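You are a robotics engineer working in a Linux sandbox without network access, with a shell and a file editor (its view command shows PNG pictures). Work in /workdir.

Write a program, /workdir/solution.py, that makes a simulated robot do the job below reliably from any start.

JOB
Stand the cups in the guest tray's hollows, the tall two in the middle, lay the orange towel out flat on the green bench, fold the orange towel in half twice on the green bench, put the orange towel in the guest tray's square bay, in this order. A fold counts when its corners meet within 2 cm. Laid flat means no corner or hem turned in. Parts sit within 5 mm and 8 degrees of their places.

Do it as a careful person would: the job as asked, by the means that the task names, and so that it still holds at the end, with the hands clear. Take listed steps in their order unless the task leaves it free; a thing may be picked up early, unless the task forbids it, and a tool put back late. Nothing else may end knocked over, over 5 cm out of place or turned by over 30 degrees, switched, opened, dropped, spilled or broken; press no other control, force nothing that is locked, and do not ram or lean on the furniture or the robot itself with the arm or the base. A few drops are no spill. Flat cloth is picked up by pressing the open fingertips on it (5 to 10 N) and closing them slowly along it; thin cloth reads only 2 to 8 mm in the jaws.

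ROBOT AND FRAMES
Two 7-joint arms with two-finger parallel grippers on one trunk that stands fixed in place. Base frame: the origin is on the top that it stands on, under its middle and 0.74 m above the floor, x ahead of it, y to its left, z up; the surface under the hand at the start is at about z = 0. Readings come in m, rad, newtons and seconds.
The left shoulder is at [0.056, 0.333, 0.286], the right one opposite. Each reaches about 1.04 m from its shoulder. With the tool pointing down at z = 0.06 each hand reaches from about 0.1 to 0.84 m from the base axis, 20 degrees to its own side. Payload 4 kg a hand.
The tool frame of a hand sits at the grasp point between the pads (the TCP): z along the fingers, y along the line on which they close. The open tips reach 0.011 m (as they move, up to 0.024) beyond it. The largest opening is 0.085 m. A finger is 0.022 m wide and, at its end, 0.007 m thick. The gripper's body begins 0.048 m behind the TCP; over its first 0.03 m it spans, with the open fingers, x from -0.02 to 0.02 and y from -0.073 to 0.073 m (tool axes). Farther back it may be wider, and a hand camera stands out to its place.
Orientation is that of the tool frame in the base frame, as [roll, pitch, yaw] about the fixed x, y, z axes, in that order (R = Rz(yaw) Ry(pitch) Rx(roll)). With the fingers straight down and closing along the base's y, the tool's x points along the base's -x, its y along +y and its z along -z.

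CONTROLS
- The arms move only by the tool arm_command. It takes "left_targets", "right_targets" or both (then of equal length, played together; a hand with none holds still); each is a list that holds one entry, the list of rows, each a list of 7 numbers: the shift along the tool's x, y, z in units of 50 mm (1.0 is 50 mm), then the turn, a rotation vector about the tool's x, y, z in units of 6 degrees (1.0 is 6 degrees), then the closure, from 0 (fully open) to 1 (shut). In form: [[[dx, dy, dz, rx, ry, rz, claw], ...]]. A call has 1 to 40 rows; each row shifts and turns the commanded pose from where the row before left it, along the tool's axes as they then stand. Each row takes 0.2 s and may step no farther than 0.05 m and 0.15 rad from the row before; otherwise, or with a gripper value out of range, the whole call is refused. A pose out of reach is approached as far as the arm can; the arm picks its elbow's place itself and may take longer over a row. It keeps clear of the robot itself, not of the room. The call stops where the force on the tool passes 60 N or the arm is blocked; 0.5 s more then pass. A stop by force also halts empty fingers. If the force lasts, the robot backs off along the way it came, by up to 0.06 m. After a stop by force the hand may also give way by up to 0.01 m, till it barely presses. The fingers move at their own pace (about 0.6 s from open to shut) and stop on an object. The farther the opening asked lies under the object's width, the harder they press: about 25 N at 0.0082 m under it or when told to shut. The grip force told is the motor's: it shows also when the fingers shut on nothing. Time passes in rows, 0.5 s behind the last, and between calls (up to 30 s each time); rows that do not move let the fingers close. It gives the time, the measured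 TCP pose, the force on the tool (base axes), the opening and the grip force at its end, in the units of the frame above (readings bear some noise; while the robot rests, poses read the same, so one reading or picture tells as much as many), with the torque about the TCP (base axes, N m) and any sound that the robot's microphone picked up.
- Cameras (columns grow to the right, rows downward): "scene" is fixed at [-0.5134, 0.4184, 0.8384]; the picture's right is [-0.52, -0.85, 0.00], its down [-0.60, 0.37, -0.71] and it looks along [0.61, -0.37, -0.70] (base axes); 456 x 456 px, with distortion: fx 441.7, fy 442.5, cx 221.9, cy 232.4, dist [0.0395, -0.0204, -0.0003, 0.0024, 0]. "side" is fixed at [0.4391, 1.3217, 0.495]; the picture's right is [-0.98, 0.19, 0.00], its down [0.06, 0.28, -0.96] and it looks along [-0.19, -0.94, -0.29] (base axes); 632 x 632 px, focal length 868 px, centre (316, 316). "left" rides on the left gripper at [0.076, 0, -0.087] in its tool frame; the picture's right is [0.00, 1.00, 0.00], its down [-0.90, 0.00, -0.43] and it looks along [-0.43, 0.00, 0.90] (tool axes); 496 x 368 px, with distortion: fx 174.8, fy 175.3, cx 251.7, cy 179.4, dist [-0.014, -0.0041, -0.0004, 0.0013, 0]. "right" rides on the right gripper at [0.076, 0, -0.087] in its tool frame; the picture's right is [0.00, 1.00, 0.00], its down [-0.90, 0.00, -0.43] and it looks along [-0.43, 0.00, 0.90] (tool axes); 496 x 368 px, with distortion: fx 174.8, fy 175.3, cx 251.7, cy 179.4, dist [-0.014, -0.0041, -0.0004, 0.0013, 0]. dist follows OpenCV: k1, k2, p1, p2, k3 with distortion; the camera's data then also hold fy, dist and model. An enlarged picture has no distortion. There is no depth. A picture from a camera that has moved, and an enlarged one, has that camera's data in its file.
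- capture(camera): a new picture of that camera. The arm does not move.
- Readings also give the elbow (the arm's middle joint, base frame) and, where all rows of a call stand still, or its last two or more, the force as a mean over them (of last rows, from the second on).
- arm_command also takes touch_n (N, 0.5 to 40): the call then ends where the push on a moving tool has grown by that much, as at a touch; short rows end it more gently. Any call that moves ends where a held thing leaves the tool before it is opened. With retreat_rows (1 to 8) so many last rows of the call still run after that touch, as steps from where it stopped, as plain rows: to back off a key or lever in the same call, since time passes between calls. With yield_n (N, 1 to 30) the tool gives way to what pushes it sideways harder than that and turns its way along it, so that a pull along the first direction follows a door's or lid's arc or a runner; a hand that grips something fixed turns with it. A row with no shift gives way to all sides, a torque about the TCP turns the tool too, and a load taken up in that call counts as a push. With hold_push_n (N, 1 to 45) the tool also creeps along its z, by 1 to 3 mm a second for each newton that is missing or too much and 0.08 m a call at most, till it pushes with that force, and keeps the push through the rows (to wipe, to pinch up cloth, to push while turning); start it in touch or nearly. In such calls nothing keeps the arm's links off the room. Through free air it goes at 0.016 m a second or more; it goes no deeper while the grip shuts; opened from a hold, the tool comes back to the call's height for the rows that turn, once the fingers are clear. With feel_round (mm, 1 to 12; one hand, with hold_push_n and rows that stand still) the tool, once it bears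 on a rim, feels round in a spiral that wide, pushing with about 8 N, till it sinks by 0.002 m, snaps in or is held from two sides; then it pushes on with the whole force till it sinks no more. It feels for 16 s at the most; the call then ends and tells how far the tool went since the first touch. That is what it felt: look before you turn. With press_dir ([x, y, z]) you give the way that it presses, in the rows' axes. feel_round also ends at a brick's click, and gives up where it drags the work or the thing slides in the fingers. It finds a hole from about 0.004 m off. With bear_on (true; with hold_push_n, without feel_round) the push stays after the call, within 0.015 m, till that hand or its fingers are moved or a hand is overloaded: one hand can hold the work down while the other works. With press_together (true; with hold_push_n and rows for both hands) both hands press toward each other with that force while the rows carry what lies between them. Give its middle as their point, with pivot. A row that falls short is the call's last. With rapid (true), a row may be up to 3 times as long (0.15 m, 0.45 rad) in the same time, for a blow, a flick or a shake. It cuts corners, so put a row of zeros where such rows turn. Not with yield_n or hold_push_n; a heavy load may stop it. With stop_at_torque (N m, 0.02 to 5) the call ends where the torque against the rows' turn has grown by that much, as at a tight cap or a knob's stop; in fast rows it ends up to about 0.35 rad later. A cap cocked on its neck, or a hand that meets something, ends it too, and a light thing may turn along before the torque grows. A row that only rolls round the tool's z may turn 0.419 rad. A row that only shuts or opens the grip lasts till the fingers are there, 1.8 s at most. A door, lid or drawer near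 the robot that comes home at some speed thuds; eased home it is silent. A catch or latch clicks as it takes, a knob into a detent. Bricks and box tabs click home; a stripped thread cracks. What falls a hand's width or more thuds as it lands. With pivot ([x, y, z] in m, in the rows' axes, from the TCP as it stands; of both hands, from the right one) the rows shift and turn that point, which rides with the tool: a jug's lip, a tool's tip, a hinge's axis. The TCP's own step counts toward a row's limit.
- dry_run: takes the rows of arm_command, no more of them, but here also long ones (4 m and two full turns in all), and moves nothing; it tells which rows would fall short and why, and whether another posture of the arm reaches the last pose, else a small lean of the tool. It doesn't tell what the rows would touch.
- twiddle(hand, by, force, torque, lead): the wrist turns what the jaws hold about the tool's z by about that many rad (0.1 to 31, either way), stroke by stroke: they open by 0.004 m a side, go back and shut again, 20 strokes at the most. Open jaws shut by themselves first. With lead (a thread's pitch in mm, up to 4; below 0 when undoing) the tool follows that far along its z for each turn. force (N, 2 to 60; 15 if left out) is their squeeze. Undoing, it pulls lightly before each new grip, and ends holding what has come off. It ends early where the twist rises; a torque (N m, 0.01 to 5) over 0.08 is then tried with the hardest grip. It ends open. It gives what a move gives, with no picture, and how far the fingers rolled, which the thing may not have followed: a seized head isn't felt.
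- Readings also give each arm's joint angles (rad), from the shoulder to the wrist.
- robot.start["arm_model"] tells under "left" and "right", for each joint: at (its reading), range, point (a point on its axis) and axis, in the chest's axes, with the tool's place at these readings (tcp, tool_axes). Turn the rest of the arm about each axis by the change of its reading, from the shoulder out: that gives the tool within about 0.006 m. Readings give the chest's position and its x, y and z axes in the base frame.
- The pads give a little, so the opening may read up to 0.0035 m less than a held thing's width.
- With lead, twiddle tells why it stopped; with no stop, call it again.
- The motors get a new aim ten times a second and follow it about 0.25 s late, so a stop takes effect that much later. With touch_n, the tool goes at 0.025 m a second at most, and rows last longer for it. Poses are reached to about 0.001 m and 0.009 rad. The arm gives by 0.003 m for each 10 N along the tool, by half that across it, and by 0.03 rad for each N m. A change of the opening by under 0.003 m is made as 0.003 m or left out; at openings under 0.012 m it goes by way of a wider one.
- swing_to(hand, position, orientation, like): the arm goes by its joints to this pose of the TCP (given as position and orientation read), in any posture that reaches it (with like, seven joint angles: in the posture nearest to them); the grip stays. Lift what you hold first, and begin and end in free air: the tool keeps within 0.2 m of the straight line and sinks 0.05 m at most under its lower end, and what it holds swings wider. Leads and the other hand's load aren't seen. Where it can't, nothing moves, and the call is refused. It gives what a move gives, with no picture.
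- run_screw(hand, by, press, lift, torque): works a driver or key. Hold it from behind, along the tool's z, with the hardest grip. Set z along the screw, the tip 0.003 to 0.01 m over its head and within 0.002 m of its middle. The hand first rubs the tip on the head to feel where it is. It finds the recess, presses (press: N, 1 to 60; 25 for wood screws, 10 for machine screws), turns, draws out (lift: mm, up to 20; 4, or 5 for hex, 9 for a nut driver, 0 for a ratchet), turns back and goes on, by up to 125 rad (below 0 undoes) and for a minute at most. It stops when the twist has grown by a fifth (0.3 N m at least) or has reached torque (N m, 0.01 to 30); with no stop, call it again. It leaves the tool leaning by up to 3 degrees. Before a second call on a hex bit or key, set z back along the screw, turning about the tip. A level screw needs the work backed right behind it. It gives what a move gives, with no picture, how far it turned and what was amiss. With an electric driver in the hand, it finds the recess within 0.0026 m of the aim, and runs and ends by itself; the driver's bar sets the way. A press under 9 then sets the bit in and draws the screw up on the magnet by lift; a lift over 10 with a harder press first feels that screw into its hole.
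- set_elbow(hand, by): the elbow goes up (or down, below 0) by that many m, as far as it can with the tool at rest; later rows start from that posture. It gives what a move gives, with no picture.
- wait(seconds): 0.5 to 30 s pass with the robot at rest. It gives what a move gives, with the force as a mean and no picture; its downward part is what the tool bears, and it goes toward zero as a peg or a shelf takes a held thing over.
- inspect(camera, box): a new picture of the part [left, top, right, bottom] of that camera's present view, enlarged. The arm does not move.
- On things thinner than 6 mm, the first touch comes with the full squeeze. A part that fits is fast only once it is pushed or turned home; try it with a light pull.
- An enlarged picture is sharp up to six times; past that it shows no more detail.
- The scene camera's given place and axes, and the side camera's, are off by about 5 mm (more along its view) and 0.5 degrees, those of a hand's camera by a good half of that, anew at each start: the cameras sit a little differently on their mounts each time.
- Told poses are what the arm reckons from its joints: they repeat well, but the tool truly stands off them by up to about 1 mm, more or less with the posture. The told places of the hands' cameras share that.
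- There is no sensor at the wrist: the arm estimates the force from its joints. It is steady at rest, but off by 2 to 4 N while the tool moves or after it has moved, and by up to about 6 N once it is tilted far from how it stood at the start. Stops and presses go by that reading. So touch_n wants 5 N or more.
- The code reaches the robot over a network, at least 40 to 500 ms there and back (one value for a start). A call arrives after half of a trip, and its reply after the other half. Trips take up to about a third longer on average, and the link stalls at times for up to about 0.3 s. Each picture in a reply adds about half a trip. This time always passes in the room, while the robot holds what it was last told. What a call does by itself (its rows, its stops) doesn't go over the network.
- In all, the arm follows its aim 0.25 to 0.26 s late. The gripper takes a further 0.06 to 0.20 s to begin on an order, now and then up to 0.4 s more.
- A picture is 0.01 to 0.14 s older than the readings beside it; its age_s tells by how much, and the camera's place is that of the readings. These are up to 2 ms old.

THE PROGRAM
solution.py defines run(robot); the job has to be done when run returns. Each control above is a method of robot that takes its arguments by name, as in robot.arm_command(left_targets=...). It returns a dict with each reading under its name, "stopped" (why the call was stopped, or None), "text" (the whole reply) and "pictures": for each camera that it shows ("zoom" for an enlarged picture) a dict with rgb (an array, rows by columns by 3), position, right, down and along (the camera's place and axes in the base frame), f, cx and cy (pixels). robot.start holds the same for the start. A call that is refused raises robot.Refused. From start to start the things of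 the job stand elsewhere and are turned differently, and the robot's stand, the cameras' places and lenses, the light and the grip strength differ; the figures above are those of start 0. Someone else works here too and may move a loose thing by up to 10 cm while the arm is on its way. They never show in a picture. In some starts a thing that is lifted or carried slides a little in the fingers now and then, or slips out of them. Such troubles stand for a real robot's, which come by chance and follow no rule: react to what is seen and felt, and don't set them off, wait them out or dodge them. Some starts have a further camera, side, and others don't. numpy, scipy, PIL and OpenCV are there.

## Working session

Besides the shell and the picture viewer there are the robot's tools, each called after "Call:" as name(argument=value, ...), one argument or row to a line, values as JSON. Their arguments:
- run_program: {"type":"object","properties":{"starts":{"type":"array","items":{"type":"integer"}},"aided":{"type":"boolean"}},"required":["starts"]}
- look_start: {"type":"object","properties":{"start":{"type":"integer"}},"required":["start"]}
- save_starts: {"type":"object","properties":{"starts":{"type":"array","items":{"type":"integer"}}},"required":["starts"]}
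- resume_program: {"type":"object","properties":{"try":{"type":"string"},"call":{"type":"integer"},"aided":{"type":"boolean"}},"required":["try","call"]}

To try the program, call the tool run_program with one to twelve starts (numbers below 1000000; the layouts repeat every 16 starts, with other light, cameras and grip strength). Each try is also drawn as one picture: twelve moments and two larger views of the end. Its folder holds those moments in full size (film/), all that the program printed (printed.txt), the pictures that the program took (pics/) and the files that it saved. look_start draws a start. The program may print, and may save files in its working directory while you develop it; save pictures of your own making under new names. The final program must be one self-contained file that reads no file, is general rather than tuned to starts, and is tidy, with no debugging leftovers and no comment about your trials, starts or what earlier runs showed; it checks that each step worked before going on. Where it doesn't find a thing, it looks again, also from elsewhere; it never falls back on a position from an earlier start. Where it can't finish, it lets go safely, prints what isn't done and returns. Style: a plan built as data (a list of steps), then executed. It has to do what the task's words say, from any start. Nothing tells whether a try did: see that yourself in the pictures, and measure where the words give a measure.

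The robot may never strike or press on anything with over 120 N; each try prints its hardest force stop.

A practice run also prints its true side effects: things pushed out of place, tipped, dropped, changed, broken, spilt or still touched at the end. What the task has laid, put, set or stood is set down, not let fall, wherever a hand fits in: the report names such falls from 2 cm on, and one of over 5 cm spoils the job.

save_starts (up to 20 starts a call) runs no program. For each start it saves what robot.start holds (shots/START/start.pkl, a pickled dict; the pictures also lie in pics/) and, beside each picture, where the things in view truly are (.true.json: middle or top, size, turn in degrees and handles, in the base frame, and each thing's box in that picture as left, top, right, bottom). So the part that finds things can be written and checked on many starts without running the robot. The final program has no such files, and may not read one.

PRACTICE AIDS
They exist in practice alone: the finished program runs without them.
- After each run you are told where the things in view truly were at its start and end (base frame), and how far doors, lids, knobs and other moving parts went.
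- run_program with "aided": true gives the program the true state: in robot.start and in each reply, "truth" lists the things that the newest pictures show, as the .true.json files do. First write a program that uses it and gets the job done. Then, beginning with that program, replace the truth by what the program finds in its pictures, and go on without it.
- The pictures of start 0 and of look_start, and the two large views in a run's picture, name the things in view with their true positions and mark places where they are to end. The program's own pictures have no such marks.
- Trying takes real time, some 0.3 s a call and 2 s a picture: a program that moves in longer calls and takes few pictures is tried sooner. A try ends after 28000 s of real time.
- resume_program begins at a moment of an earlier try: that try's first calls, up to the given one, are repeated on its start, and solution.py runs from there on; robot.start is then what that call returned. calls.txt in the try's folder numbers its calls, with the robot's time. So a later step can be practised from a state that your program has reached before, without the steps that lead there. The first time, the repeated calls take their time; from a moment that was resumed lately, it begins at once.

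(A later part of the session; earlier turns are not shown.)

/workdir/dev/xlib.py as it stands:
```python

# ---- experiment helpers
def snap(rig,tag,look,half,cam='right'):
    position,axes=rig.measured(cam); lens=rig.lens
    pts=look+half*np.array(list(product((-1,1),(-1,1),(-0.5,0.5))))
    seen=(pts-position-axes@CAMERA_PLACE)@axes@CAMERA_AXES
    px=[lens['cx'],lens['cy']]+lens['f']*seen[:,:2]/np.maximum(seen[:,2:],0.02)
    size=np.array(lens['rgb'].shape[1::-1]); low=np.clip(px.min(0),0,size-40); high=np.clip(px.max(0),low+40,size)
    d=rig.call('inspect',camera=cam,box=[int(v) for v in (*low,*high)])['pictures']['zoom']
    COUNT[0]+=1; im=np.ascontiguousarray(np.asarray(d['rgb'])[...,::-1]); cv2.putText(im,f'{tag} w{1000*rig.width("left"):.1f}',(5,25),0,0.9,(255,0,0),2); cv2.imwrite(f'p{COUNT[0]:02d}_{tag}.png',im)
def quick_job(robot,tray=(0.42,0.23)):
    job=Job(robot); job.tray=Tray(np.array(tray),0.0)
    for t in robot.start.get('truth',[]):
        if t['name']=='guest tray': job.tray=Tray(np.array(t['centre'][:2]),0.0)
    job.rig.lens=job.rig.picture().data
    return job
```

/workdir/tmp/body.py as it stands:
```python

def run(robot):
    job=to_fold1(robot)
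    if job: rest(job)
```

```bash
cd /workdir && cat src/45_spread.py src/30_outline.py; cat dev/devhead.py dev/devtail.py; cat dev/src_v41/50_fold.py | sed -n 60,200p
```

```text
# ---------------------------------------------------------------- laying the towel flat

PINCH = 0.035                        # opening of the jaws for a pinch of one layer
HANG = 0.305                         # height from which the towel hangs free by an edge
HANG_BY_CORNER = 0.41
LAYING = ((0.0, 0.275), (0.02, 0.254), (0.085, 0.236), (0.135, 0.19), (0.28, 0.043), (0.29, 0.03))  # run, height
LANDING = ((0.0, 0.0, 0.02), (-0.004, 0.012, 0.002), (0.04, 0.0, 0.002))  # onward, inward, height


def spots_near(outline, index, heading):
    """Grips near a tip of the outline that have cloth under and between both fingers, with their costs."""
    pad = np.array(list(product((-0.009, -0.003, 0.003, 0.009), (PINCH / 2 + 0.002, PINCH / 2 + 0.008))))
    between = np.array(list(product((-0.009, 0, 0.009), np.linspace(-PINCH / 2, PINCH / 2, 7))))
    offsets = 0.003 * np.array(list(product(range(-18, 19), repeat=2)))
    places = outline.line[index] + offsets[np.argsort(np.linalg.norm(offsets, axis=1))]
    spots = []
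    for turn in np.radians(range(-75, 76, 15)):
        axes = np.array([toward(heading + turn), leftward(toward(heading + turn))])
        covered = [outline.cover(places[:, None] + part @ axes) for part in (between, pad, -pad)]
        good = places[(covered[0] > 0.95) & (covered[1] > 0.7) & (covered[2] > 0.7)]
        spots += [(dist(place, outline.line[index]) + 0.006 * abs(turn), Pose(place, 0.0, heading + turn, PINCH))
                  for place in good[:41:40]]
    return sorted(spots, key=lambda spot: spot[0])


@dataclass
class Edge:
    """An edge of the towel to lift it by: the outline's points at its ends, by hand."""
    outline: Outline
    ends: dict
    inward: np.ndarray
    clean: bool

    @property
    def middle(self):
        return self.outline.line[list(self.ends.values())].mean(axis=0)

    @property
    def along(self):
        return unit(self.outline.line[self.ends["left"]] - self.outline.line[self.ends["right"]])

    @property
    def heading(self):
        return bearing(self.along) - np.pi / 2

    @property
    def onward(self):
        """Whether the edge gets laid away from the robot (1) or toward it (-1), so that the same face stays up."""
        return -np.sign(self.inward @ toward(self.heading))

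    def spots(self, hand):
        if not self.clean:
            return spots_near(self.outline, self.ends[hand], self.heading)
        end, along = self.outline.line[self.ends[hand]], -SIDE[hand] * self.along
        return [(deeper, Pose(end + (0.025 + deeper) * along + (0.012 + deeper / 2) * self.inward, 0.0, self.heading, PINCH))
                for deeper in (0.0, 0.009, 0.018)]

    def way(self, hand, grip, centre):
        """The poses of one hand: pinch, turn the edge square to the robot, hang, lay down."""
        half = dist(*self.outline.line[list(self.ends.values())]) / 2 - 0.04
        start = centre - [0.2 if self.onward > 0 else -0.165, 0]
        across = leftward(toward(grip.heading))
        shut = grip.shifted(-SIDE[hand] * np.sign(across @ self.along) * across * self.clean * PINCH / 2).but(opening=0.0)
        turning = [Pose((1 - f) * self.middle + f * start + SIDE[hand] * half * leftward(toward((1 - f) * self.heading)),
                        0.11 + f * (HANG - 0.11), grip.heading - f * self.heading, 0.0, (1 - f) * grip.lean)
                   for f in np.linspace(0, 1, 4)]
        return [grip, shut] + turning + [turning[-1].shifted([self.onward * run, 0]).but(z=z) for run, z in LAYING]


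@dataclass
class Laid:
    """What the hands know of the edge that they laid down last."""
    middle: np.ndarray
    onward: float
    trusted: bool                    # it was a single hem, and laying it once more is worth a try

    def is_same(self, edge):
        return dist(edge.middle, self.middle) < 0.06


def likely_edges(outline, laid):
    """The outline's edges, those first that most likely are one hem from corner to corner."""
    edges = []
    for cost, first, last in rank_edges(outline):
        a, b = outline.line[first], outline.line[last]
        ends = dict(zip(("right", "left"), sorted((first, last), key=lambda i: bearing(outline.line[i] + [0.1, 0]))))
        edge = Edge(outline, ends, leftward(unit(b - a)), cost < 0.012 and dist(a, b) > 0.25)
        if laid and laid.is_same(edge):
            cost += -0.01 if laid.trusted else 0.04
        edges.append((cost + 0.003 * edge.clean * abs(edge.heading), edge))
    return [edge for _, edge in sorted(edges, key=lambda pair: pair[0])]


def held_apart(ways, span):
    """These ways, with the hands so far apart from the lift on."""
    middles = [(p.xy + q.xy) / 2 for p, q in zip(*ways.values())]
    return {h: way[:2] + [p.but(xy=m + span / 2 * unit(p.xy - m)) for p, m in zip(way[2:], middles[2:])] for h, way in ways.items()}


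def plan_spread(rig, edge, centre, allowed):
    """The cheapest pair of ways for this edge that keeps the arms apart, or None."""
    choices = {h: [] for h in HANDS}
    for h in HANDS:
        spots = [spot for spot in edge.spots(h) if allowed(spot[1])][:10]
        for (cost, grip), lean in product(spots, (0, 0.12, -0.12, 0.24, -0.24)):
            choices[h] += [(cost + 0.04 * effort, way) for effort, way in rig.fits(h, edge.way(h, grip.but(lean=lean), centre))]
    slack = 0.006 if edge.clean else 0.0
    return rig.easiest_pair(choices, lambda ways: held_apart(ways, dist(ways["left"][1].xy, ways["right"][1].xy) + slack))


def spread(job, edge, ways):
    """Lift the towel by both ends of an edge, draw that edge taut and lay the towel down, dragging it out."""
    rig, grips = job.rig, together(ways, 0)
    holding = pinch(rig, grips, inner_fingers(grips) if edge.clean else both_fingers(HANDS))
    if len(holding) < 2:
        job.missed += [grips[h].xy for h in HANDS if h not in holding]
        return smooth_out(rig, {h: 0.04 for h in HANDS}, inner_fingers(grips))
    hem = edge.clean and max(rig.width(h) for h in HANDS) < 2.3 * LAYER
    job.towel_left = job.work, 0.2
    again = job.laid is not None and job.laid.is_same(edge)
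    job.missed, job.laid = [], Laid((ways["left"][-1].xy + ways["right"][-1].xy) / 2, edge.onward, hem and not again)
    rig.move({h: way[2:6] for h, way in ways.items()}, step=0.035)
    show(rig, 'hang')  # DEV
    if not edge.clean and all(holds(rig, h) for h in HANDS):
        rig.move({h: way[5:6] for h, way in held_apart(ways, 0.29).items()}, step=0.003, touch_n=6)
        ways = held_apart(ways, dist(rig.pose["left"].xy, rig.pose["right"].xy) - 0.002)
        note('SPAN', dist(rig.pose["left"].xy, rig.pose["right"].xy))  # DEV
    holding = [h for h in HANDS if holds(rig, h)]
    if len(holding) == 2:
        rig.move({h: rig.eased(h, way[6:]) for h, way in ways.items()}, step=0.025)
        rig.move({h: rig.eased(h, [way[-1].shifted([edge.onward * onward, -SIDE[h] * inward]).but(z=z) for onward, inward, z in LANDING])
                  for h, way in ways.items()}, step=0.008)
        smooth_out(rig, {h: PINCH for h in HANDS}, inner_fingers(rig.pose))
    elif holding:
        job.laid, hand = None, holding[0]
        rig.park(OTHER[hand])
        rig.go(hand, *rig.eased(hand, held_apart(ways, 0.12)[hand][6:]), step=0.025)
        smooth_out(rig, {hand: PINCH}, both_fingers(holding))


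def hang_out(job, tips):
    """Lift the towel by its top layer at one of these tips, so that it falls open, and lay it down at length."""
    rig, towel = job.rig, job.towel
    start = job.work - [0.23, 0]
    for index, hand in product(tips, ("right", "left")):
        outward = -towel.inward(index)
        spots = [spot for _, spot in spots_near(towel, index, bearing(outward) + np.pi / 2) if job.allows(spot)]
        if not spots:
            continue
        grip = spots[0].but(opening=PINCH - 0.004)
        shut = grip.but(opening=0.0)
        hanging = shut.but(xy=start, z=HANG_BY_CORNER, heading=grip.heading - wrap(bearing(outward)))
        laying = ((0.02, 0.36), (0.08, 0.32), (0.36, 0.016), (0.38, 0.006))
        way = rig.fit(hand, [grip, shut.but(z=0.2), shut.blend(hanging, 0.5).but(xy=job.work, z=0.36), hanging]
                      + [hanging.shifted([run, 0]).but(z=z) for run, z in laying])
        if way:
            break
    else:
        raise Trouble("no hand gets to a corner of the towel")
    if pinch(rig, {hand: way[0]}, both_fingers([hand])):
        job.missed, job.laid, job.open_corner, job.towel_left = [], None, None, (job.work, 0.22)
        rig.go(hand, *way[1:], step=0.03)
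    else:
        job.missed.append(grip.xy)
    smooth_out(rig, {hand: PINCH}, both_fingers([hand]))


def lies_flat(job):
    """Whether the towel shows its full square. The more it has been handled, the more waviness is let pass."""
    towel, slack = job.towel, min(max(job.passes - 4, 0) / 5, 1.0)
    return (towel.area > 0.0728 - 0.002 * slack and towel.bluntness.max() < 0.013 + 0.003 * slack
            and towel.sides.min() > 0.26 - 0.008 * slack)


def flatten(job):
    """One go at the towel: spread it by an edge or, where that gets no further, let it fall open from a corner."""
    towel, job.folds = job.towel, 0
    job.passes += 1
    job.idle = 0 if towel.area > min(job.most_seen + 0.003, 0.07) else job.idle + 1
    job.most_seen = max(job.most_seen, towel.area)
    if towel.area > 0.024 or job.open_corner is None:
        for edge in likely_edges(towel, job.laid) if job.idle < 3 or job.missed else []:
            ways = plan_spread(job.rig, edge, job.work, job.allows)
            if ways:
                job.open_corner = None
                seen_plan(job, edge, ways)  # DEV
                return spread(job, edge, ways)
    sharpness = towel.angles(14) if job.open_corner is None else np.linalg.norm(towel.line - job.open_corner, axis=1)
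    job.most_seen = 0.0
    note('HANGOUT')  # DEV
    hang_out(job, sorted(towel.tips(), key=lambda index: sharpness[index]))

# ---------------------------------------------------------------- seeing the towel

TOWEL_SIDE = 0.275


class Outline:
    """The towel's outline on a top view, counter-clockwise in steps of 2 mm."""

    def __init__(self, view, mask):
        self.view, self.mask = view, mask
        self.area = mask.sum() * view.cell ** 2
        self.centre = view.grid[mask].mean(axis=0)
        self.whole = not (ndimage.binary_dilation(mask, iterations=3) & ~ndimage.binary_erosion(view.seen)).any()
        contours, _ = cv2.findContours(mask.astype(np.uint8), cv2.RETR_EXTERNAL, cv2.CHAIN_APPROX_NONE)
        line = view.place(max(contours, key=len)[:, 0, ::-1])
        if cv2.contourArea(line.astype(np.float32), True) < 0:
            line = line[::-1]
        line = ndimage.gaussian_filter1d(line, 1.0, axis=0, mode="wrap")
        line = np.vstack([line, line[:1]])
        run = np.concatenate([[0], np.cumsum(np.linalg.norm(np.diff(line, axis=0), axis=1))])
        self.line = np.stack([np.interp(np.arange(0, run[-1], 0.002), run, line[:, k]) for k in (0, 1)], axis=1)

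    def angles(self, steps):
        """The inner angle at each point of the outline, between the points so many steps before and after."""
        ahead, behind = np.roll(self.line, -steps, 0) - self.line, np.roll(self.line, steps, 0) - self.line
        return (np.arctan2(behind[:, 1], behind[:, 0]) - np.arctan2(ahead[:, 1], ahead[:, 0])) % (2 * np.pi)

    def tips(self):
        """Indices of the points where the outline comes to a tip."""
        angle = (self.angles(7) + self.angles(14)) / 2
        sharpest = ndimage.minimum_filter1d(angle, 21, mode="wrap")
        return np.flatnonzero((angle == sharpest) & (angle < np.radians(140)))

    def inward(self, index):
        near = self.line[np.arange(index - 16, index + 17) % len(self.line)]
        return unit(near.mean(axis=0) - self.line[index])

    def stretch(self, first, last):
        return self.line[np.arange(first, first + (last - first) % len(self.line) + 1) % len(self.line)]

    @cached_property
    def quad(self):
        return fit_quad(self.line)

    @cached_property
    def corners(self):
        """The points of the outline that are nearest to the quad's corners."""
        return self.line[np.linalg.norm(self.line[:, None] - self.quad, axis=-1).argmin(axis=0)]

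    @property
    def sides(self):
        return np.linalg.norm(np.roll(self.corners, -1, 0) - self.corners, axis=1)

    @property
    def lacks(self):
        """For each corner of the quad, how far short of it the cloth ends."""
        return np.linalg.norm(self.corners - self.quad, axis=1)

    @property
    def bluntness(self):
        """The same, with more added where the cloth does not come to a square tip, as where a corner is turned in."""
        near = np.linalg.norm(self.line - self.corners[:, None], axis=-1) < 0.012
        return self.lacks + 0.03 * (np.where(near, self.angles(8), np.pi).min(axis=1) - np.radians(100))

    def cover(self, points):
        """The share of each row of points that lies on cloth."""
        return self.view.value(self.mask, points).mean(axis=-1)


def find_towel(view, tray):
    """The outline of the largest orange patch on the bench or the tray, or None. The wood is near that colour, so over
    the tray only a full orange counts."""
    strong = opened((view.red > 0.45) & (view.yellow > 0.1) & view.seen, max(1, round(0.004 / view.cell)))
    weak = (view.red > 0.24) & (view.yellow > -0.05) & view.seen
    wood = tray.covers(view.grid, 0.012)
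    weak &= ~wood | (ndimage.binary_dilation(strong, disc(max(1, round(0.003 / view.cell)))) & (view.red > 0.42))
    ground = wood | (np.abs(view.red - view.yellow) < 0.12) & (np.abs(view.red) < 0.12)
    labels, count = ndimage.label(opened(weak, 1))
    seeds = np.bincount(labels[strong], minlength=count + 1)[1:] * view.cell ** 2
    for label in 1 + np.argsort(-seeds)[:np.sum(seeds > 0.003)]:
        mask = ndimage.binary_fill_holes(labels == label)
        round_it = (cv2.dilate(np.uint8(mask), disc(round(0.015 / view.cell))) > 0) & ~mask & view.seen
        if ground[round_it].mean() > 0.4:
            return Outline(view, mask)
    return None


TOWEL_VANTAGES = ((0.42, -0.12), (0.4, 0.15), (0.35, -0.35), (0.25, -0.05), (0.45, 0.4))


def towel_from(job, spot, half, z):
    """The towel's outline in an enlarged picture round this spot, or None."""
    job.rig.look_from(np.array([min(spot[0] + 0.02, 0.5), max(spot[1], -0.15)]), 0.33, 0.7)
    picture = job.rig.close_up(square(spot, half, 0.0))
    towel = find_towel(TopView(picture, spot, half + 0.03, z), job.tray)
    if towel and towel.area < 0.035 and not job.folds:
        return find_towel(TopView(picture, spot, half + 0.03, 0.012), job.tray)
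    return towel


def look_at_towel(job):
    """Take the towel's whole outline: where it was left, or else wherever it is found."""
    z = 0.002 + 0.002 * job.folds
    for spot, half in [job.towel_left] * bool(job.towel_left) + [(np.array(spot), 0.32) for spot in TOWEL_VANTAGES]:
        towel = towel_from(job, spot, half, z)
        for _ in range(2):
            if towel and (half > 0.25 or not towel.whole):
                half = 0.2
                towel = towel_from(job, towel.centre, half, z)
        if towel and towel.whole:
            job.towel, job.towel_left = towel, (towel.centre, 0.2)
            seen_towel(job)  # DEV
            return
    raise Trouble("the towel is nowhere to be seen")


def rank_edges(outline):
    """Pairs of tips, likeliest first, that may be the two ends of one hem."""
    tips, angle = outline.tips(), outline.angles(14)
    ranked = []
    for first, last in permutations(tips, 2):
        a, b = outline.line[first], outline.line[last]
        between, span = outline.stretch(first, last), dist(a, b)
        if span < 0.15 or 0.002 * len(between) > 1.6 * span:
            continue
        inward = (between - a) @ leftward(unit(b - a))
        crooked = 0.5 * np.abs(inward).mean() + 2.5 * np.maximum(inward, 0).mean()
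        blunt = sum(max(0.0, angle[i] - np.radians(95)) for i in (first, last))
        misfit = max(0.4 * (TOWEL_SIDE - span), 2 * (span - TOWEL_SIDE - 0.008), 0)
        ranked.append((crooked + 0.03 * blunt + misfit, first, last))
    return sorted(ranked)


def fit_quad(line):
    """The four corners, counter-clockwise, where straight lines along an outline's four sides meet."""
    corners = cv2.boxPoints(cv2.minAreaRect((1000 * line).astype(np.float32))).astype(float) / 1000
    if cv2.contourArea(corners.astype(np.float32), True) < 0:
        corners = corners[::-1]
    for band in (0.03, 0.012, 0.006):
        sides = []
        for a, b in zip(corners, np.roll(corners, -1, 0)):
            along = (line - a) @ unit(b - a) / dist(a, b)
            near = line[(along > 0.12) & (along < 0.88) & (np.abs((line - a) @ leftward(unit(b - a))) < band)]
            if len(near) < 10:
                near = np.array([a, b])
            dx, dy, x, y = cv2.fitLine((1000 * near).astype(np.float32), cv2.DIST_L1, 0, 0.01, 0.001).ravel()
            sides.append([-dy, dx, (dx * y - dy * x) / 1000])
        sides = np.array(sides, float)
        corners = np.array([np.linalg.lstsq(sides[[k - 1, k], :2], sides[[k - 1, k], 2], rcond=None)[0] for k in range(4)])
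    return corners

# ---- dev only
import os, time, pickle
def note(*a):
    with open('log.txt','a') as f: print(*[np.round(x,4).tolist() if isinstance(x,np.ndarray) else round(x,4) if isinstance(x,float) else x for x in a],file=f)
def note_reply(rig,control,r):
    if control in('capture','inspect'): return
    ex={k:v for k,v in r.items() if not k.startswith(('left_','right_','chest','left joints','right joints','stopped in')) and k not in('text','t','pictures','truth','stopped')}
    note('  t',r.get('t'),control[:3],*[f"| {h[0]} {np.round(r[h+'_position'],4).tolist()} F{r[h+'_force']} w{r[h+'_width']} g{r[h+'_gripper_force']} ez{r[h+'_elbow'][2]:.2f} q{np.round(r[h+'_joint angles'],1).tolist()}".replace(', ',',') for h in HANDS],str(r['stopped'] or '')[:90],str(ex or '')[:300])
def true_towel(rig):
    t=[t for t in rig.state.get('truth',[]) if t['name']=='orange towel']; return t[0] if t else None
def show(rig,tag=''):
    t=true_towel(rig)
    if t: note('TOWEL',tag,t['own_corners'],t['lies_open'],t['top_z'])
COUNT=[0]
def save_view(tag,view,marks=(),rig=None,lines=()):
    COUNT[0]+=1
    im=np.ascontiguousarray(np.clip(view.rgb*view.seen[...,None],0,255).astype(np.uint8)[...,::-1])
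    px=lambda p:tuple(int(round(v)) for v in ((np.asarray(p[:2])-view.origin)/view.cell)[::-1])
    for p in marks: cv2.circle(im,px(p),4,(255,255,255),1)
    for a,b in lines: cv2.line(im,px(a),px(b),(255,255,0),1)
    t=rig and true_towel(rig)
    if t:
        for p in t['own_corners']: cv2.circle(im,px(p),2,(255,0,0),-1)
    cv2.imwrite(f'v{COUNT[0]:02d}_{tag}.png',im)
    d=dict(view.picture.data); d['truth']=t; d['used']=(view.picture.position,view.picture.axes); d['origin']=view.origin; d['shape']=view.seen.shape
    pickle.dump(d,open(f'v{COUNT[0]:02d}_{tag}.pkl','wb'))
def keep(rig,tag,P):
    COUNT[0]+=1; d=dict(P.data); d['truth']=rig.state.get('truth'); d['pose']=rig.pose['left'].__dict__.copy(); d['mount']=rig.mount; pickle.dump(d,open(f'k{COUNT[0]:02d}_{tag}.pkl','wb'))
def things(rig,tag):
    note('CUPS',tag,[(t['name'][0],t['centre'],t['tilt']) for t in rig.state.get('truth',[]) if 'cup' in t['name'] or t['name']=='guest tray'])
def gaps(rig,tag,way=np.array([0,1.])):
    t=true_towel(rig)
    if t: C=np.array(t['own_corners']); note('GAPS',tag,'along',np.round(1000*C[:,:2]@way).astype(int),'across',np.round(1000*C[:,:2]@leftward(way)).astype(int),t['lies_open'],t['top_z'],'z',np.round(1000*C[:,2]).astype(int))
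def seen_towel(job):
    o,rig=job.towel,job.rig; tag=['s','fold1','fold2'][job.folds] if not job.tray.covers(o.centre,0) else 'bay'; t=true_towel(rig)
    show(rig,tag); save_view(tag,o.view,o.line[o.tips()],rig)
    if tag=='s': note('AREA',o.area,o.sides,o.bluntness,t and t['lies_open'])
    else: gaps(rig,{'fold1':'1','fold2':'2'}.get(tag,tag)); note('SIZE',np.round(1000*np.linalg.norm(o.quad-np.roll(o.quad,1,0),axis=1)).astype(int),np.round(1000*o.lacks).astype(int))
    if tag=='bay': note('BAY',np.round(1000*(o.quad.mean(0)-job.tray.bay)).astype(int),t and np.round(1000*(np.array(t['centre'][:2])-job.tray.bay)).astype(int),round(np.degrees(wrap(bearing(o.quad[0]-o.quad[1]+o.quad[3]-o.quad[2]),np.pi/2))))
def seen_plan(job,edge,ways):
    G=together(ways,0); o=job.towel; note('EDGE',edge.clean,min(job.rig.gap(*q) for q in zip(ways['left'],ways['right'])),G); save_view('plan',o.view,[p.xy for p in G.values()],job.rig,[[o.line[i] for i in edge.ends.values()]])
try: KK=int(os.getcwd().split('start')[-1])
except Exception: KK=0
def side_snap(rig,tag):
    if 'snap' in globals() and tag!='stroked':
        p=rig.pose['left']; snap(rig,tag,at_height(p.xy,min(p.z,0.09) if tag!='free' else 0.01),0.06,'left')
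_run=run
def run(robot):
    try: _run(robot)
    except Exception:
        import traceback; note(traceback.format_exc()); print('failed')
    """Both hands lift the middle line till the halves hang side by side, and lay them down together."""
    rig, way = job.rig, AHEAD * (job.laid.onward if job.laid else -1)
    a, b, c, d = from_side(job.towel.quad, -LEFT)
    ends = {"right": (a + b) / 2, "left": (c + d) / 2}
    line = unit(ends["left"] - ends["right"])
    crease, ways = job.work + 0.065 * way, {}
    for h in HANDS:
        grip = Pose(ends[h] - SIDE[h] * 0.02 * line, 0.0, bearing(line), 0.036)
        last = Pose(crease + SIDE[h] * (dist(*ends.values()) / 2 - 0.02) * LEFT, 0.0, np.pi / 2, 0.0)
        laying = [last.shifted(-way * run).but(z=z) for run, z in FOLDING]
        ways[h] = [grip, grip.but(opening=0.0).blend(laying[0], 0.3).but(z=0.08)] + laying + [laying[-1].shifted(0.04 * way)]
    ways = rig.fit_all(ways)
    if len(pinch(rig, together(ways, 0), both_fingers(HANDS))) < 2:
        return smooth_out(rig, {h: 0.04 for h in HANDS}, both_fingers(HANDS))
    job.folds, job.laid, job.towel_left = 1, Laid(crease, way[0], False), (job.work, 0.18)
    rig.move({h: poses[1:3] for h, poses in ways.items()}, step=0.025)
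    rig.move({h: poses[3:-1] for h, poses in ways.items()}, step=0.02)
    let_fall(rig, ways, way, 0.035)


def fold_again(job):
    """The left hand turns the strip's end that is near the tray over onto its far end, like a page."""
    rig, bite = job.rig, (0.042, 0.05)[KK % 2]
    note('VAR', bite)  # DEV
    a, b, c, d = from_side(job.towel.quad, LEFT)
    outward, aside = leftward(unit(c - d)), job.laid.onward * 0.014
    sweep = Sweep((a + b) / 2 + aside * unit(b - a), leftward(unit(b - a)), bite, LAYER)
    start = Pose(sweep.pin, 0.02, sweep.start.heading, 0.0)
    end = Pose((c + d) / 2 + aside * unit(c - d) - outward * (bite + 0.008), 0.016,
               start.heading + wrap(bearing(outward) - bearing(sweep.inward)), 0.0)
    arc = [start.blend(end, (1 - np.cos(t)) / 2).shifted(up=ARC * np.sin(t)) for t in np.linspace(0, np.pi, 17)]
    stroke = [end.shifted(outward * run).but(z=z) for run, z in (
        (-0.035, 0.08), (-0.035, 0.03), (-0.035, 0.012), (bite + 0.004, 0.009), (bite + 0.004, 0.08))]
    way = rig.fit_all({"left": [sweep.start] + arc + stroke})["left"]
    if not sweep.take(rig, way[0], 1.3 * LAYER, 0.0045):
        return
    job.folds, job.open_corner = 2, c if job.laid.onward > 0 else d
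    job.towel_left = (a + b + 3 * c + 3 * d) / 8, 0.14
    rig.go("left", *way[1:8], step=0.02); gaps(rig, 'up'); side_snap(rig, 'up')  # DEV
    way = way[:1] + way[8:]  # DEV
    rig.go("left", *way[1:-len(stroke)], step=0.02)
    gaps(rig, 'laid')  # DEV
    let_fall(rig, ["left"], 0 * outward, 0.0)
    gaps(rig, 'free')  # DEV
    rig.go("left", *way[-len(stroke):], step=0.015)


def carry_to_bay(job):
    """Take the packet by its fold and draw it over the tray's rim into the bay."""
    rig, bite = job.rig, 0.04
    way = max(TRAY_SIDES @ job.tray.axes, key=lambda side: side @ LEFT)
    a, b, c, d = from_side(job.towel.quad, way)
    sweep = Sweep((a + b) / 2, leftward(unit(b - a)), bite, 2 * LAYER)
    lifted = Pose(sweep.pin + 0.02 * way, 0.02, sweep.start.heading, 0.0)
    end = Pose(job.tray.bay + way * (dist(a + b, c + d) / 4 - bite + 0.012), 0.018,
               lifted.heading + wrap(bearing(-way) - bearing(sweep.inward)), 0.0)
    rim = (end.xy - job.tray.centre) @ way + TRAY_HALF[1]
    over = (0.05, 0.036)[KK // 2 % 2]
    note('VAR', over)  # DEV
    poses = rig.fit_all({"left": [sweep.start, lifted] + [end.shifted(-way * run).but(z=z) for run, z in (
        (rim + 0.045, over), (rim - 0.03, over), (0.04, 0.03), (0, 0.018))]})["left"]
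    if not sweep.take(rig, poses[0], 2.7 * LAYER, PRESS):
        return
    job.towel_left = job.tray.bay, 0.14
    rig.go("left", *poses[1:3], step=0.015); gaps(rig, 'lifted')  # DEV
    poses = poses[:1] + poses[3:]  # DEV
    rig.go("left", *poses[1:], step=0.015)
    gaps(rig, 'laid')  # DEV
    let_fall(rig, ["left"], way, bite, 0.026)


def corner_view(job, corner, z):
    """An enlarged picture of this corner of the folded towel, from aslant and outside."""
    rig, outward = job.rig, unit(corner - job.towel.centre)
    pose = Pose(corner + 0.06 * outward, 0.06, bearing(-outward))
    fits = [fit for fit in rig.fits("left", [pose]) if toward(fit[1][0].heading) @ outward < 0]
    if not fits:
        raise Trouble("the camera does not get to the towel's corner")
    rig.approach({"left": min(fits, key=lambda fit: fit[0])[1][0]})
    return rig.close_up(square(corner - 0.02 * outward, 0.05, z))


def has_size(towel, length, width, over):
    """Whether the outline is a rectangle of this size, none of whose sides is more than `over` too long."""
    excess = np.sort(np.linalg.norm(towel.quad - np.roll(towel.quad, 1, 0), axis=1)) - [width, width, length, length]
    return excess.min() > -0.016 and excess.max() < over


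def folded_once(job):
    return job.folds == 1 and has_size(job.towel, TOWEL_SIDE, TOWEL_SIDE / 2, 0.03)


def folded_twice(job):
    return job.folds == 2 and has_size(job.towel, TOWEL_SIDE / 2, TOWEL_SIDE / 2, 0.03)


def lies_in_bay(job):
    return folded_twice(job) and job.tray.in_bay(job.towel.line, 0.0).all()
```

```bash
cd /workdir && cat dev/rs.py dev/trk.py dev/v.sh dev/mk3.sh; python3 dev/rs.py 7 300 041; ls; ls tries 2>/dev/null | tail -3
```

```text
"""rs.py N W runs...: summary and snaps of resumed runs"""
import sys,glob,re,ast,numpy as np
from PIL import Image,ImageDraw
n,w=int(sys.argv[1]),int(sys.argv[2]); h=w*3//4; ds=[d for r in sys.argv[3:] for d in sorted(glob.glob(f'/workdir/runs/{r}*'),key=lambda d:int(d.split('start')[1]))]
rows=[]
for d in ds:
    out=[d.split('/')[-1]]
    for l in open(d+'/log.txt'):
        m=re.match(r'GAPS (\S+) along (\[.*?\]) across (\[.*?\]) (\S+) (\S+) z (\[.*?\])',l)
        if m:
            C=np.array([ast.literal_eval(m[2]),ast.literal_eval(m[3]),ast.literal_eval(m[6])]).T; D=np.linalg.norm(C[:,None]-C,axis=-1)
            out.append(f"{m[1]}={np.sort(D,axis=1)[:,1].max() if D.max()>150 else D.max():.0f}(z{float(m[5])*1e3:.0f})")
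            if m[1] in('2','bay'): o=np.argsort(C[:,2]); out.append(' '.join(','.join(str(v) for v in (C[i]-C[o[0]])*[1,-1,1]) for i in o[1:]).join('[]'))
        if l.startswith('W '): v=l.split(); out.append(f'w{1e3*float(v[2]):.1f}g{float(v[3]):.0f}')
        if l.startswith(('TROUBLE','VAR','BAY')) or 'Error' in l: out.append(l.strip())
        if l.startswith('HELD'): out.append('H'+'/'.join(str(round(1e3*x,1)) for x in ast.literal_eval(l[5:])))
    print(*out)
    fs=sorted(glob.glob(d+'/p??_*.png')); rows+=[fs[i:i+n] for i in range(0,len(fs),n)] if n else []
if n:
  W=Image.new('RGB',(n*w,h*max(len(rows),1)))
  for r,fs in enumerate(rows):
    for i,f in enumerate(fs):
        im=Image.open(f).convert('RGB'); im=im.rotate(180) if '_s-' not in f else im; im.thumbnail((w,h),Image.LANCZOS); ImageDraw.Draw(im).text((2,2),f.split('/')[-2]+' '+f.split('/')[-1][:-4],fill=(0,0,255)); W.paste(im,(w*i,h*r))
  W.save('/workdir/tmp/m.png')
"""trk.py RUN starts: corner offsets (x,y,z mm) by corner id relative to the lowest corner after fold 2"""
import sys,re,ast,numpy as np,glob
for k in sys.argv[2:]:
    o=None; print('start',k)
    for l in open(f'/workdir/runs/{sys.argv[1]}_start{k}/log.txt'):
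        m=re.match(r'GAPS (\S+) along (\[.*?\]) across (\[.*?\]) (\S+) (\S+) z (\[.*?\])',l)
        if l.startswith('HELD') and o is not None: print('   ',l.strip())
        if not m: continue
        C=np.array([-np.array(ast.literal_eval(m[3])),ast.literal_eval(m[2]),ast.literal_eval(m[6])]).T
        if m[1]=='1':
            s=np.argsort(C[:,1]); lo,hi=[p[np.argsort(C[p,2],kind='stable')] for p in (s[:2],s[2:])]; ends=(lo,hi)
        if m[1]=='2' and o is None:
            b,t=sorted(ends,key=lambda p:C[p,2].mean()); o=[b[0],b[1],t[1],t[0]]
        if o is not None: print(f'  {m[1]:8s}',C[o[0]].tolist(),*[(C[i]-C[o[0]]).tolist() for i in o[1:]],'top',m[5])
#!/bin/bash
# v.sh LIB "python body of run(robot)"
cd /workdir; { echo; echo "def run(robot):"; echo "$2" | sed 's/^/    /'; } > tmp/body.py; dev/mk3.sh dev/xlib.py $1 tmp/body.py >/dev/null
#!/bin/bash
cd /workdir; dev/mk.sh src/[2-6]*.py "$@" dev/devtail.py; python3 -m pyflakes solution.py 2>/dev/null
041_start0 H3.5/0.0 H2.0/7.0 H2.3/2.3 H2.3/2.3 H2.3/2.3 1=8(z14) VAR 0.042 H3.9 pinched=9(z30) up=23(z96) laid=88(z47) free=44(z42) 2=27(z36) [-4,5,0 -8,0,8 13,10,21] VAR 0.05 H9.0 pinched=28(z35) lifted=36(z67) laid=41(z37) bay=61(z41) [-7,6,0 -1,4,7 52,9,16] BAY [9, -5] [1, -5] 10
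041_start1 H3.7/2.2 H2.2/2.2 H2.2/2.2 1=9(z15) VAR 0.05 H3.3 pinched=33(z40) up=36(z107) laid=81(z51) free=43(z38) 2=37(z35) [-2,6,6 2,-20,9 19,-19,23] VAR 0.05 H10.4 pinched=36(z32) lifted=32(z68) laid=37(z39) bay=50(z42) [0,7,6 7,-20,9 38,-17,27] BAY [1, 5] [1, 8] 2
041_start3 H2.8/2.0 H2.0/2.4 H2.0/2.0 1=6(z14) VAR 0.05 H3.2 pinched=25(z32) up=25(z100) laid=79(z45) free=39(z38) 2=26(z32) [-11,-5,0 0,5,2 -11,-18,5] VAR 0.036 H3.2 pinched=24(z41) lifted=24(z64) laid=24(z49) bay=25(z43) [1,4,1 -1,-4,4 8,-17,12] BAY [9, 3] [11, 2] 6
041_start4 H3.6/2.4 H2.4/2.4 H1.9/1.9 1=13(z13) VAR 0.042 H4.8 pinched=35(z39) up=21(z99) laid=77(z53) free=22(z26) 2=12(z18) [0,6,1 0,6,3 2,1,12] VAR 0.05 H10.3 pinched=10(z27) lifted=14(z69) laid=21(z38) bay=21(z22) [-1,4,1 4,5,4 16,10,9] BAY [-1, -4] [3, -3] -3
041_start5 H4.4/1.3 H2.3/2.7 H2.3/2.3 1=14(z15) VAR 0.05 H3.2 pinched=27(z41) up=31(z109) laid=84(z54) free=32(z38) 2=17(z21) [2,6,0 0,0,2 9,1,14] VAR 0.05 H9.7 pinched=16(z30) lifted=19(z73) laid=27(z43) bay=53(z34) [5,5,0 14,-4,4 52,6,6] BAY [5, 0] [3, 4] 7
041_start6 H3.6/2.0 H2.4/1.5 H2.4/2.4 H2.4/2.4 H2.4/2.4 H2.4/0.0 H2.4/2.0 1=13(z14) VAR 0.042 H3.6 pinched=34(z31) up=41(z97) laid=91(z46) free=79(z42) 2=19(z24) [-1,8,4 -2,10,5 6,14,12] VAR 0.036 H10.0 pinched=16(z26) lifted=17(z53) laid=18(z36) bay=38(z37) [0,8,4 5,11,5 34,7,15] BAY [-2, 4] [2, 3] -1
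041_start7 H4.8/2.0 H2.4/2.4 H2.0/2.4 1=6(z16) VAR 0.05 H4.0 pinched=8(z34) up=6(z100) laid=74(z46) free=61(z28) 2=27(z18) [0,4,2 -26,5,2 -16,3,4] VAR 0.036 H3.6 pinched=29(z33) lifted=28(z63) laid=28(z45) bay=39(z29) [10,3,1 19,18,3 -17,2,3] BAY [9, 14] [5, 22] 0
041_start8 H2.7/2.3 H2.3/2.3 H2.3/2.3 1=8(z14) VAR 0.042 H3.5 pinched=22(z30) up=26(z97) laid=73(z43) free=14(z20) 2=12(z20) [-4,4,1 -4,3,5 -3,4,11] VAR 0.05 H3.9 pinched=11(z32) lifted=11(z77) laid=16(z44) bay=45(z28) [0,1,2 43,14,4 14,-2,10] BAY [2, 6] [4, 10] -5
041_start9 H2.3/1.7 H3.3/3.3 H2.3/2.3 H2.3/2.3 1=11(z14) VAR 0.05 H3.6 pinched=10(z34) up=28(z102) laid=88(z43) free=48(z30) 2=34(z28) [-2,-2,3 1,-5,18 20,-2,27] VAR 0.05 H3.3 pinched=33(z29) lifted=31(z74) laid=34(z40) bay=35(z30) [-2,-1,4 5,-4,12 26,1,23] BAY [-5, 6] [-3, 2] -4
041_start10 H3.5/2.5 H2.5/2.5 H2.5/2.5 1=7(z15) VAR 0.042 H3.2 pinched=22(z30) up=38(z97) laid=78(z48) free=44(z37) 2=14(z18) [-2,5,3 6,-2,7 9,-2,9] VAR 0.036 H10.5 pinched=13(z27) lifted=38(z53) laid=45(z37) bay=62(z29) [-1,3,5 19,-3,5 60,15,6] BAY [-1, -15] [1, -13] -1
041_start11 H3.6/2.0 H2.3/2.3 H2.3/2.3 1=8(z14) VAR 0.05 H4.4 pinched=15(z37) up=14(z102) laid=77(z47) free=16(z24) 2=11(z21) [-2,4,1 -5,1,8 1,-2,10] VAR 0.036 H4.0 pinched=11(z32) lifted=12(z63) laid=16(z44) bay=32(z28) [3,1,2 30,4,9 9,-5,9] BAY [-1, 9] [-1, 10] -1
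041_start13 H8.9/2.2 H2.2/3.0 H2.2/2.2 1=10(z14) VAR 0.05 H5.2 pinched=22(z33) up=20(z101) laid=85(z45) free=21(z21) 2=14(z20) [0,4,2 -2,1,5 7,-3,12] VAR 0.05 H10.7 pinched=13(z33) lifted=22(z71) laid=38(z43) bay=58(z26) [8,1,5 20,2,7 55,15,12] BAY [5, -5] [5, 0] 0
__pycache__
dev
pics
runs
shots
solution.py
src
start0
tmp
```

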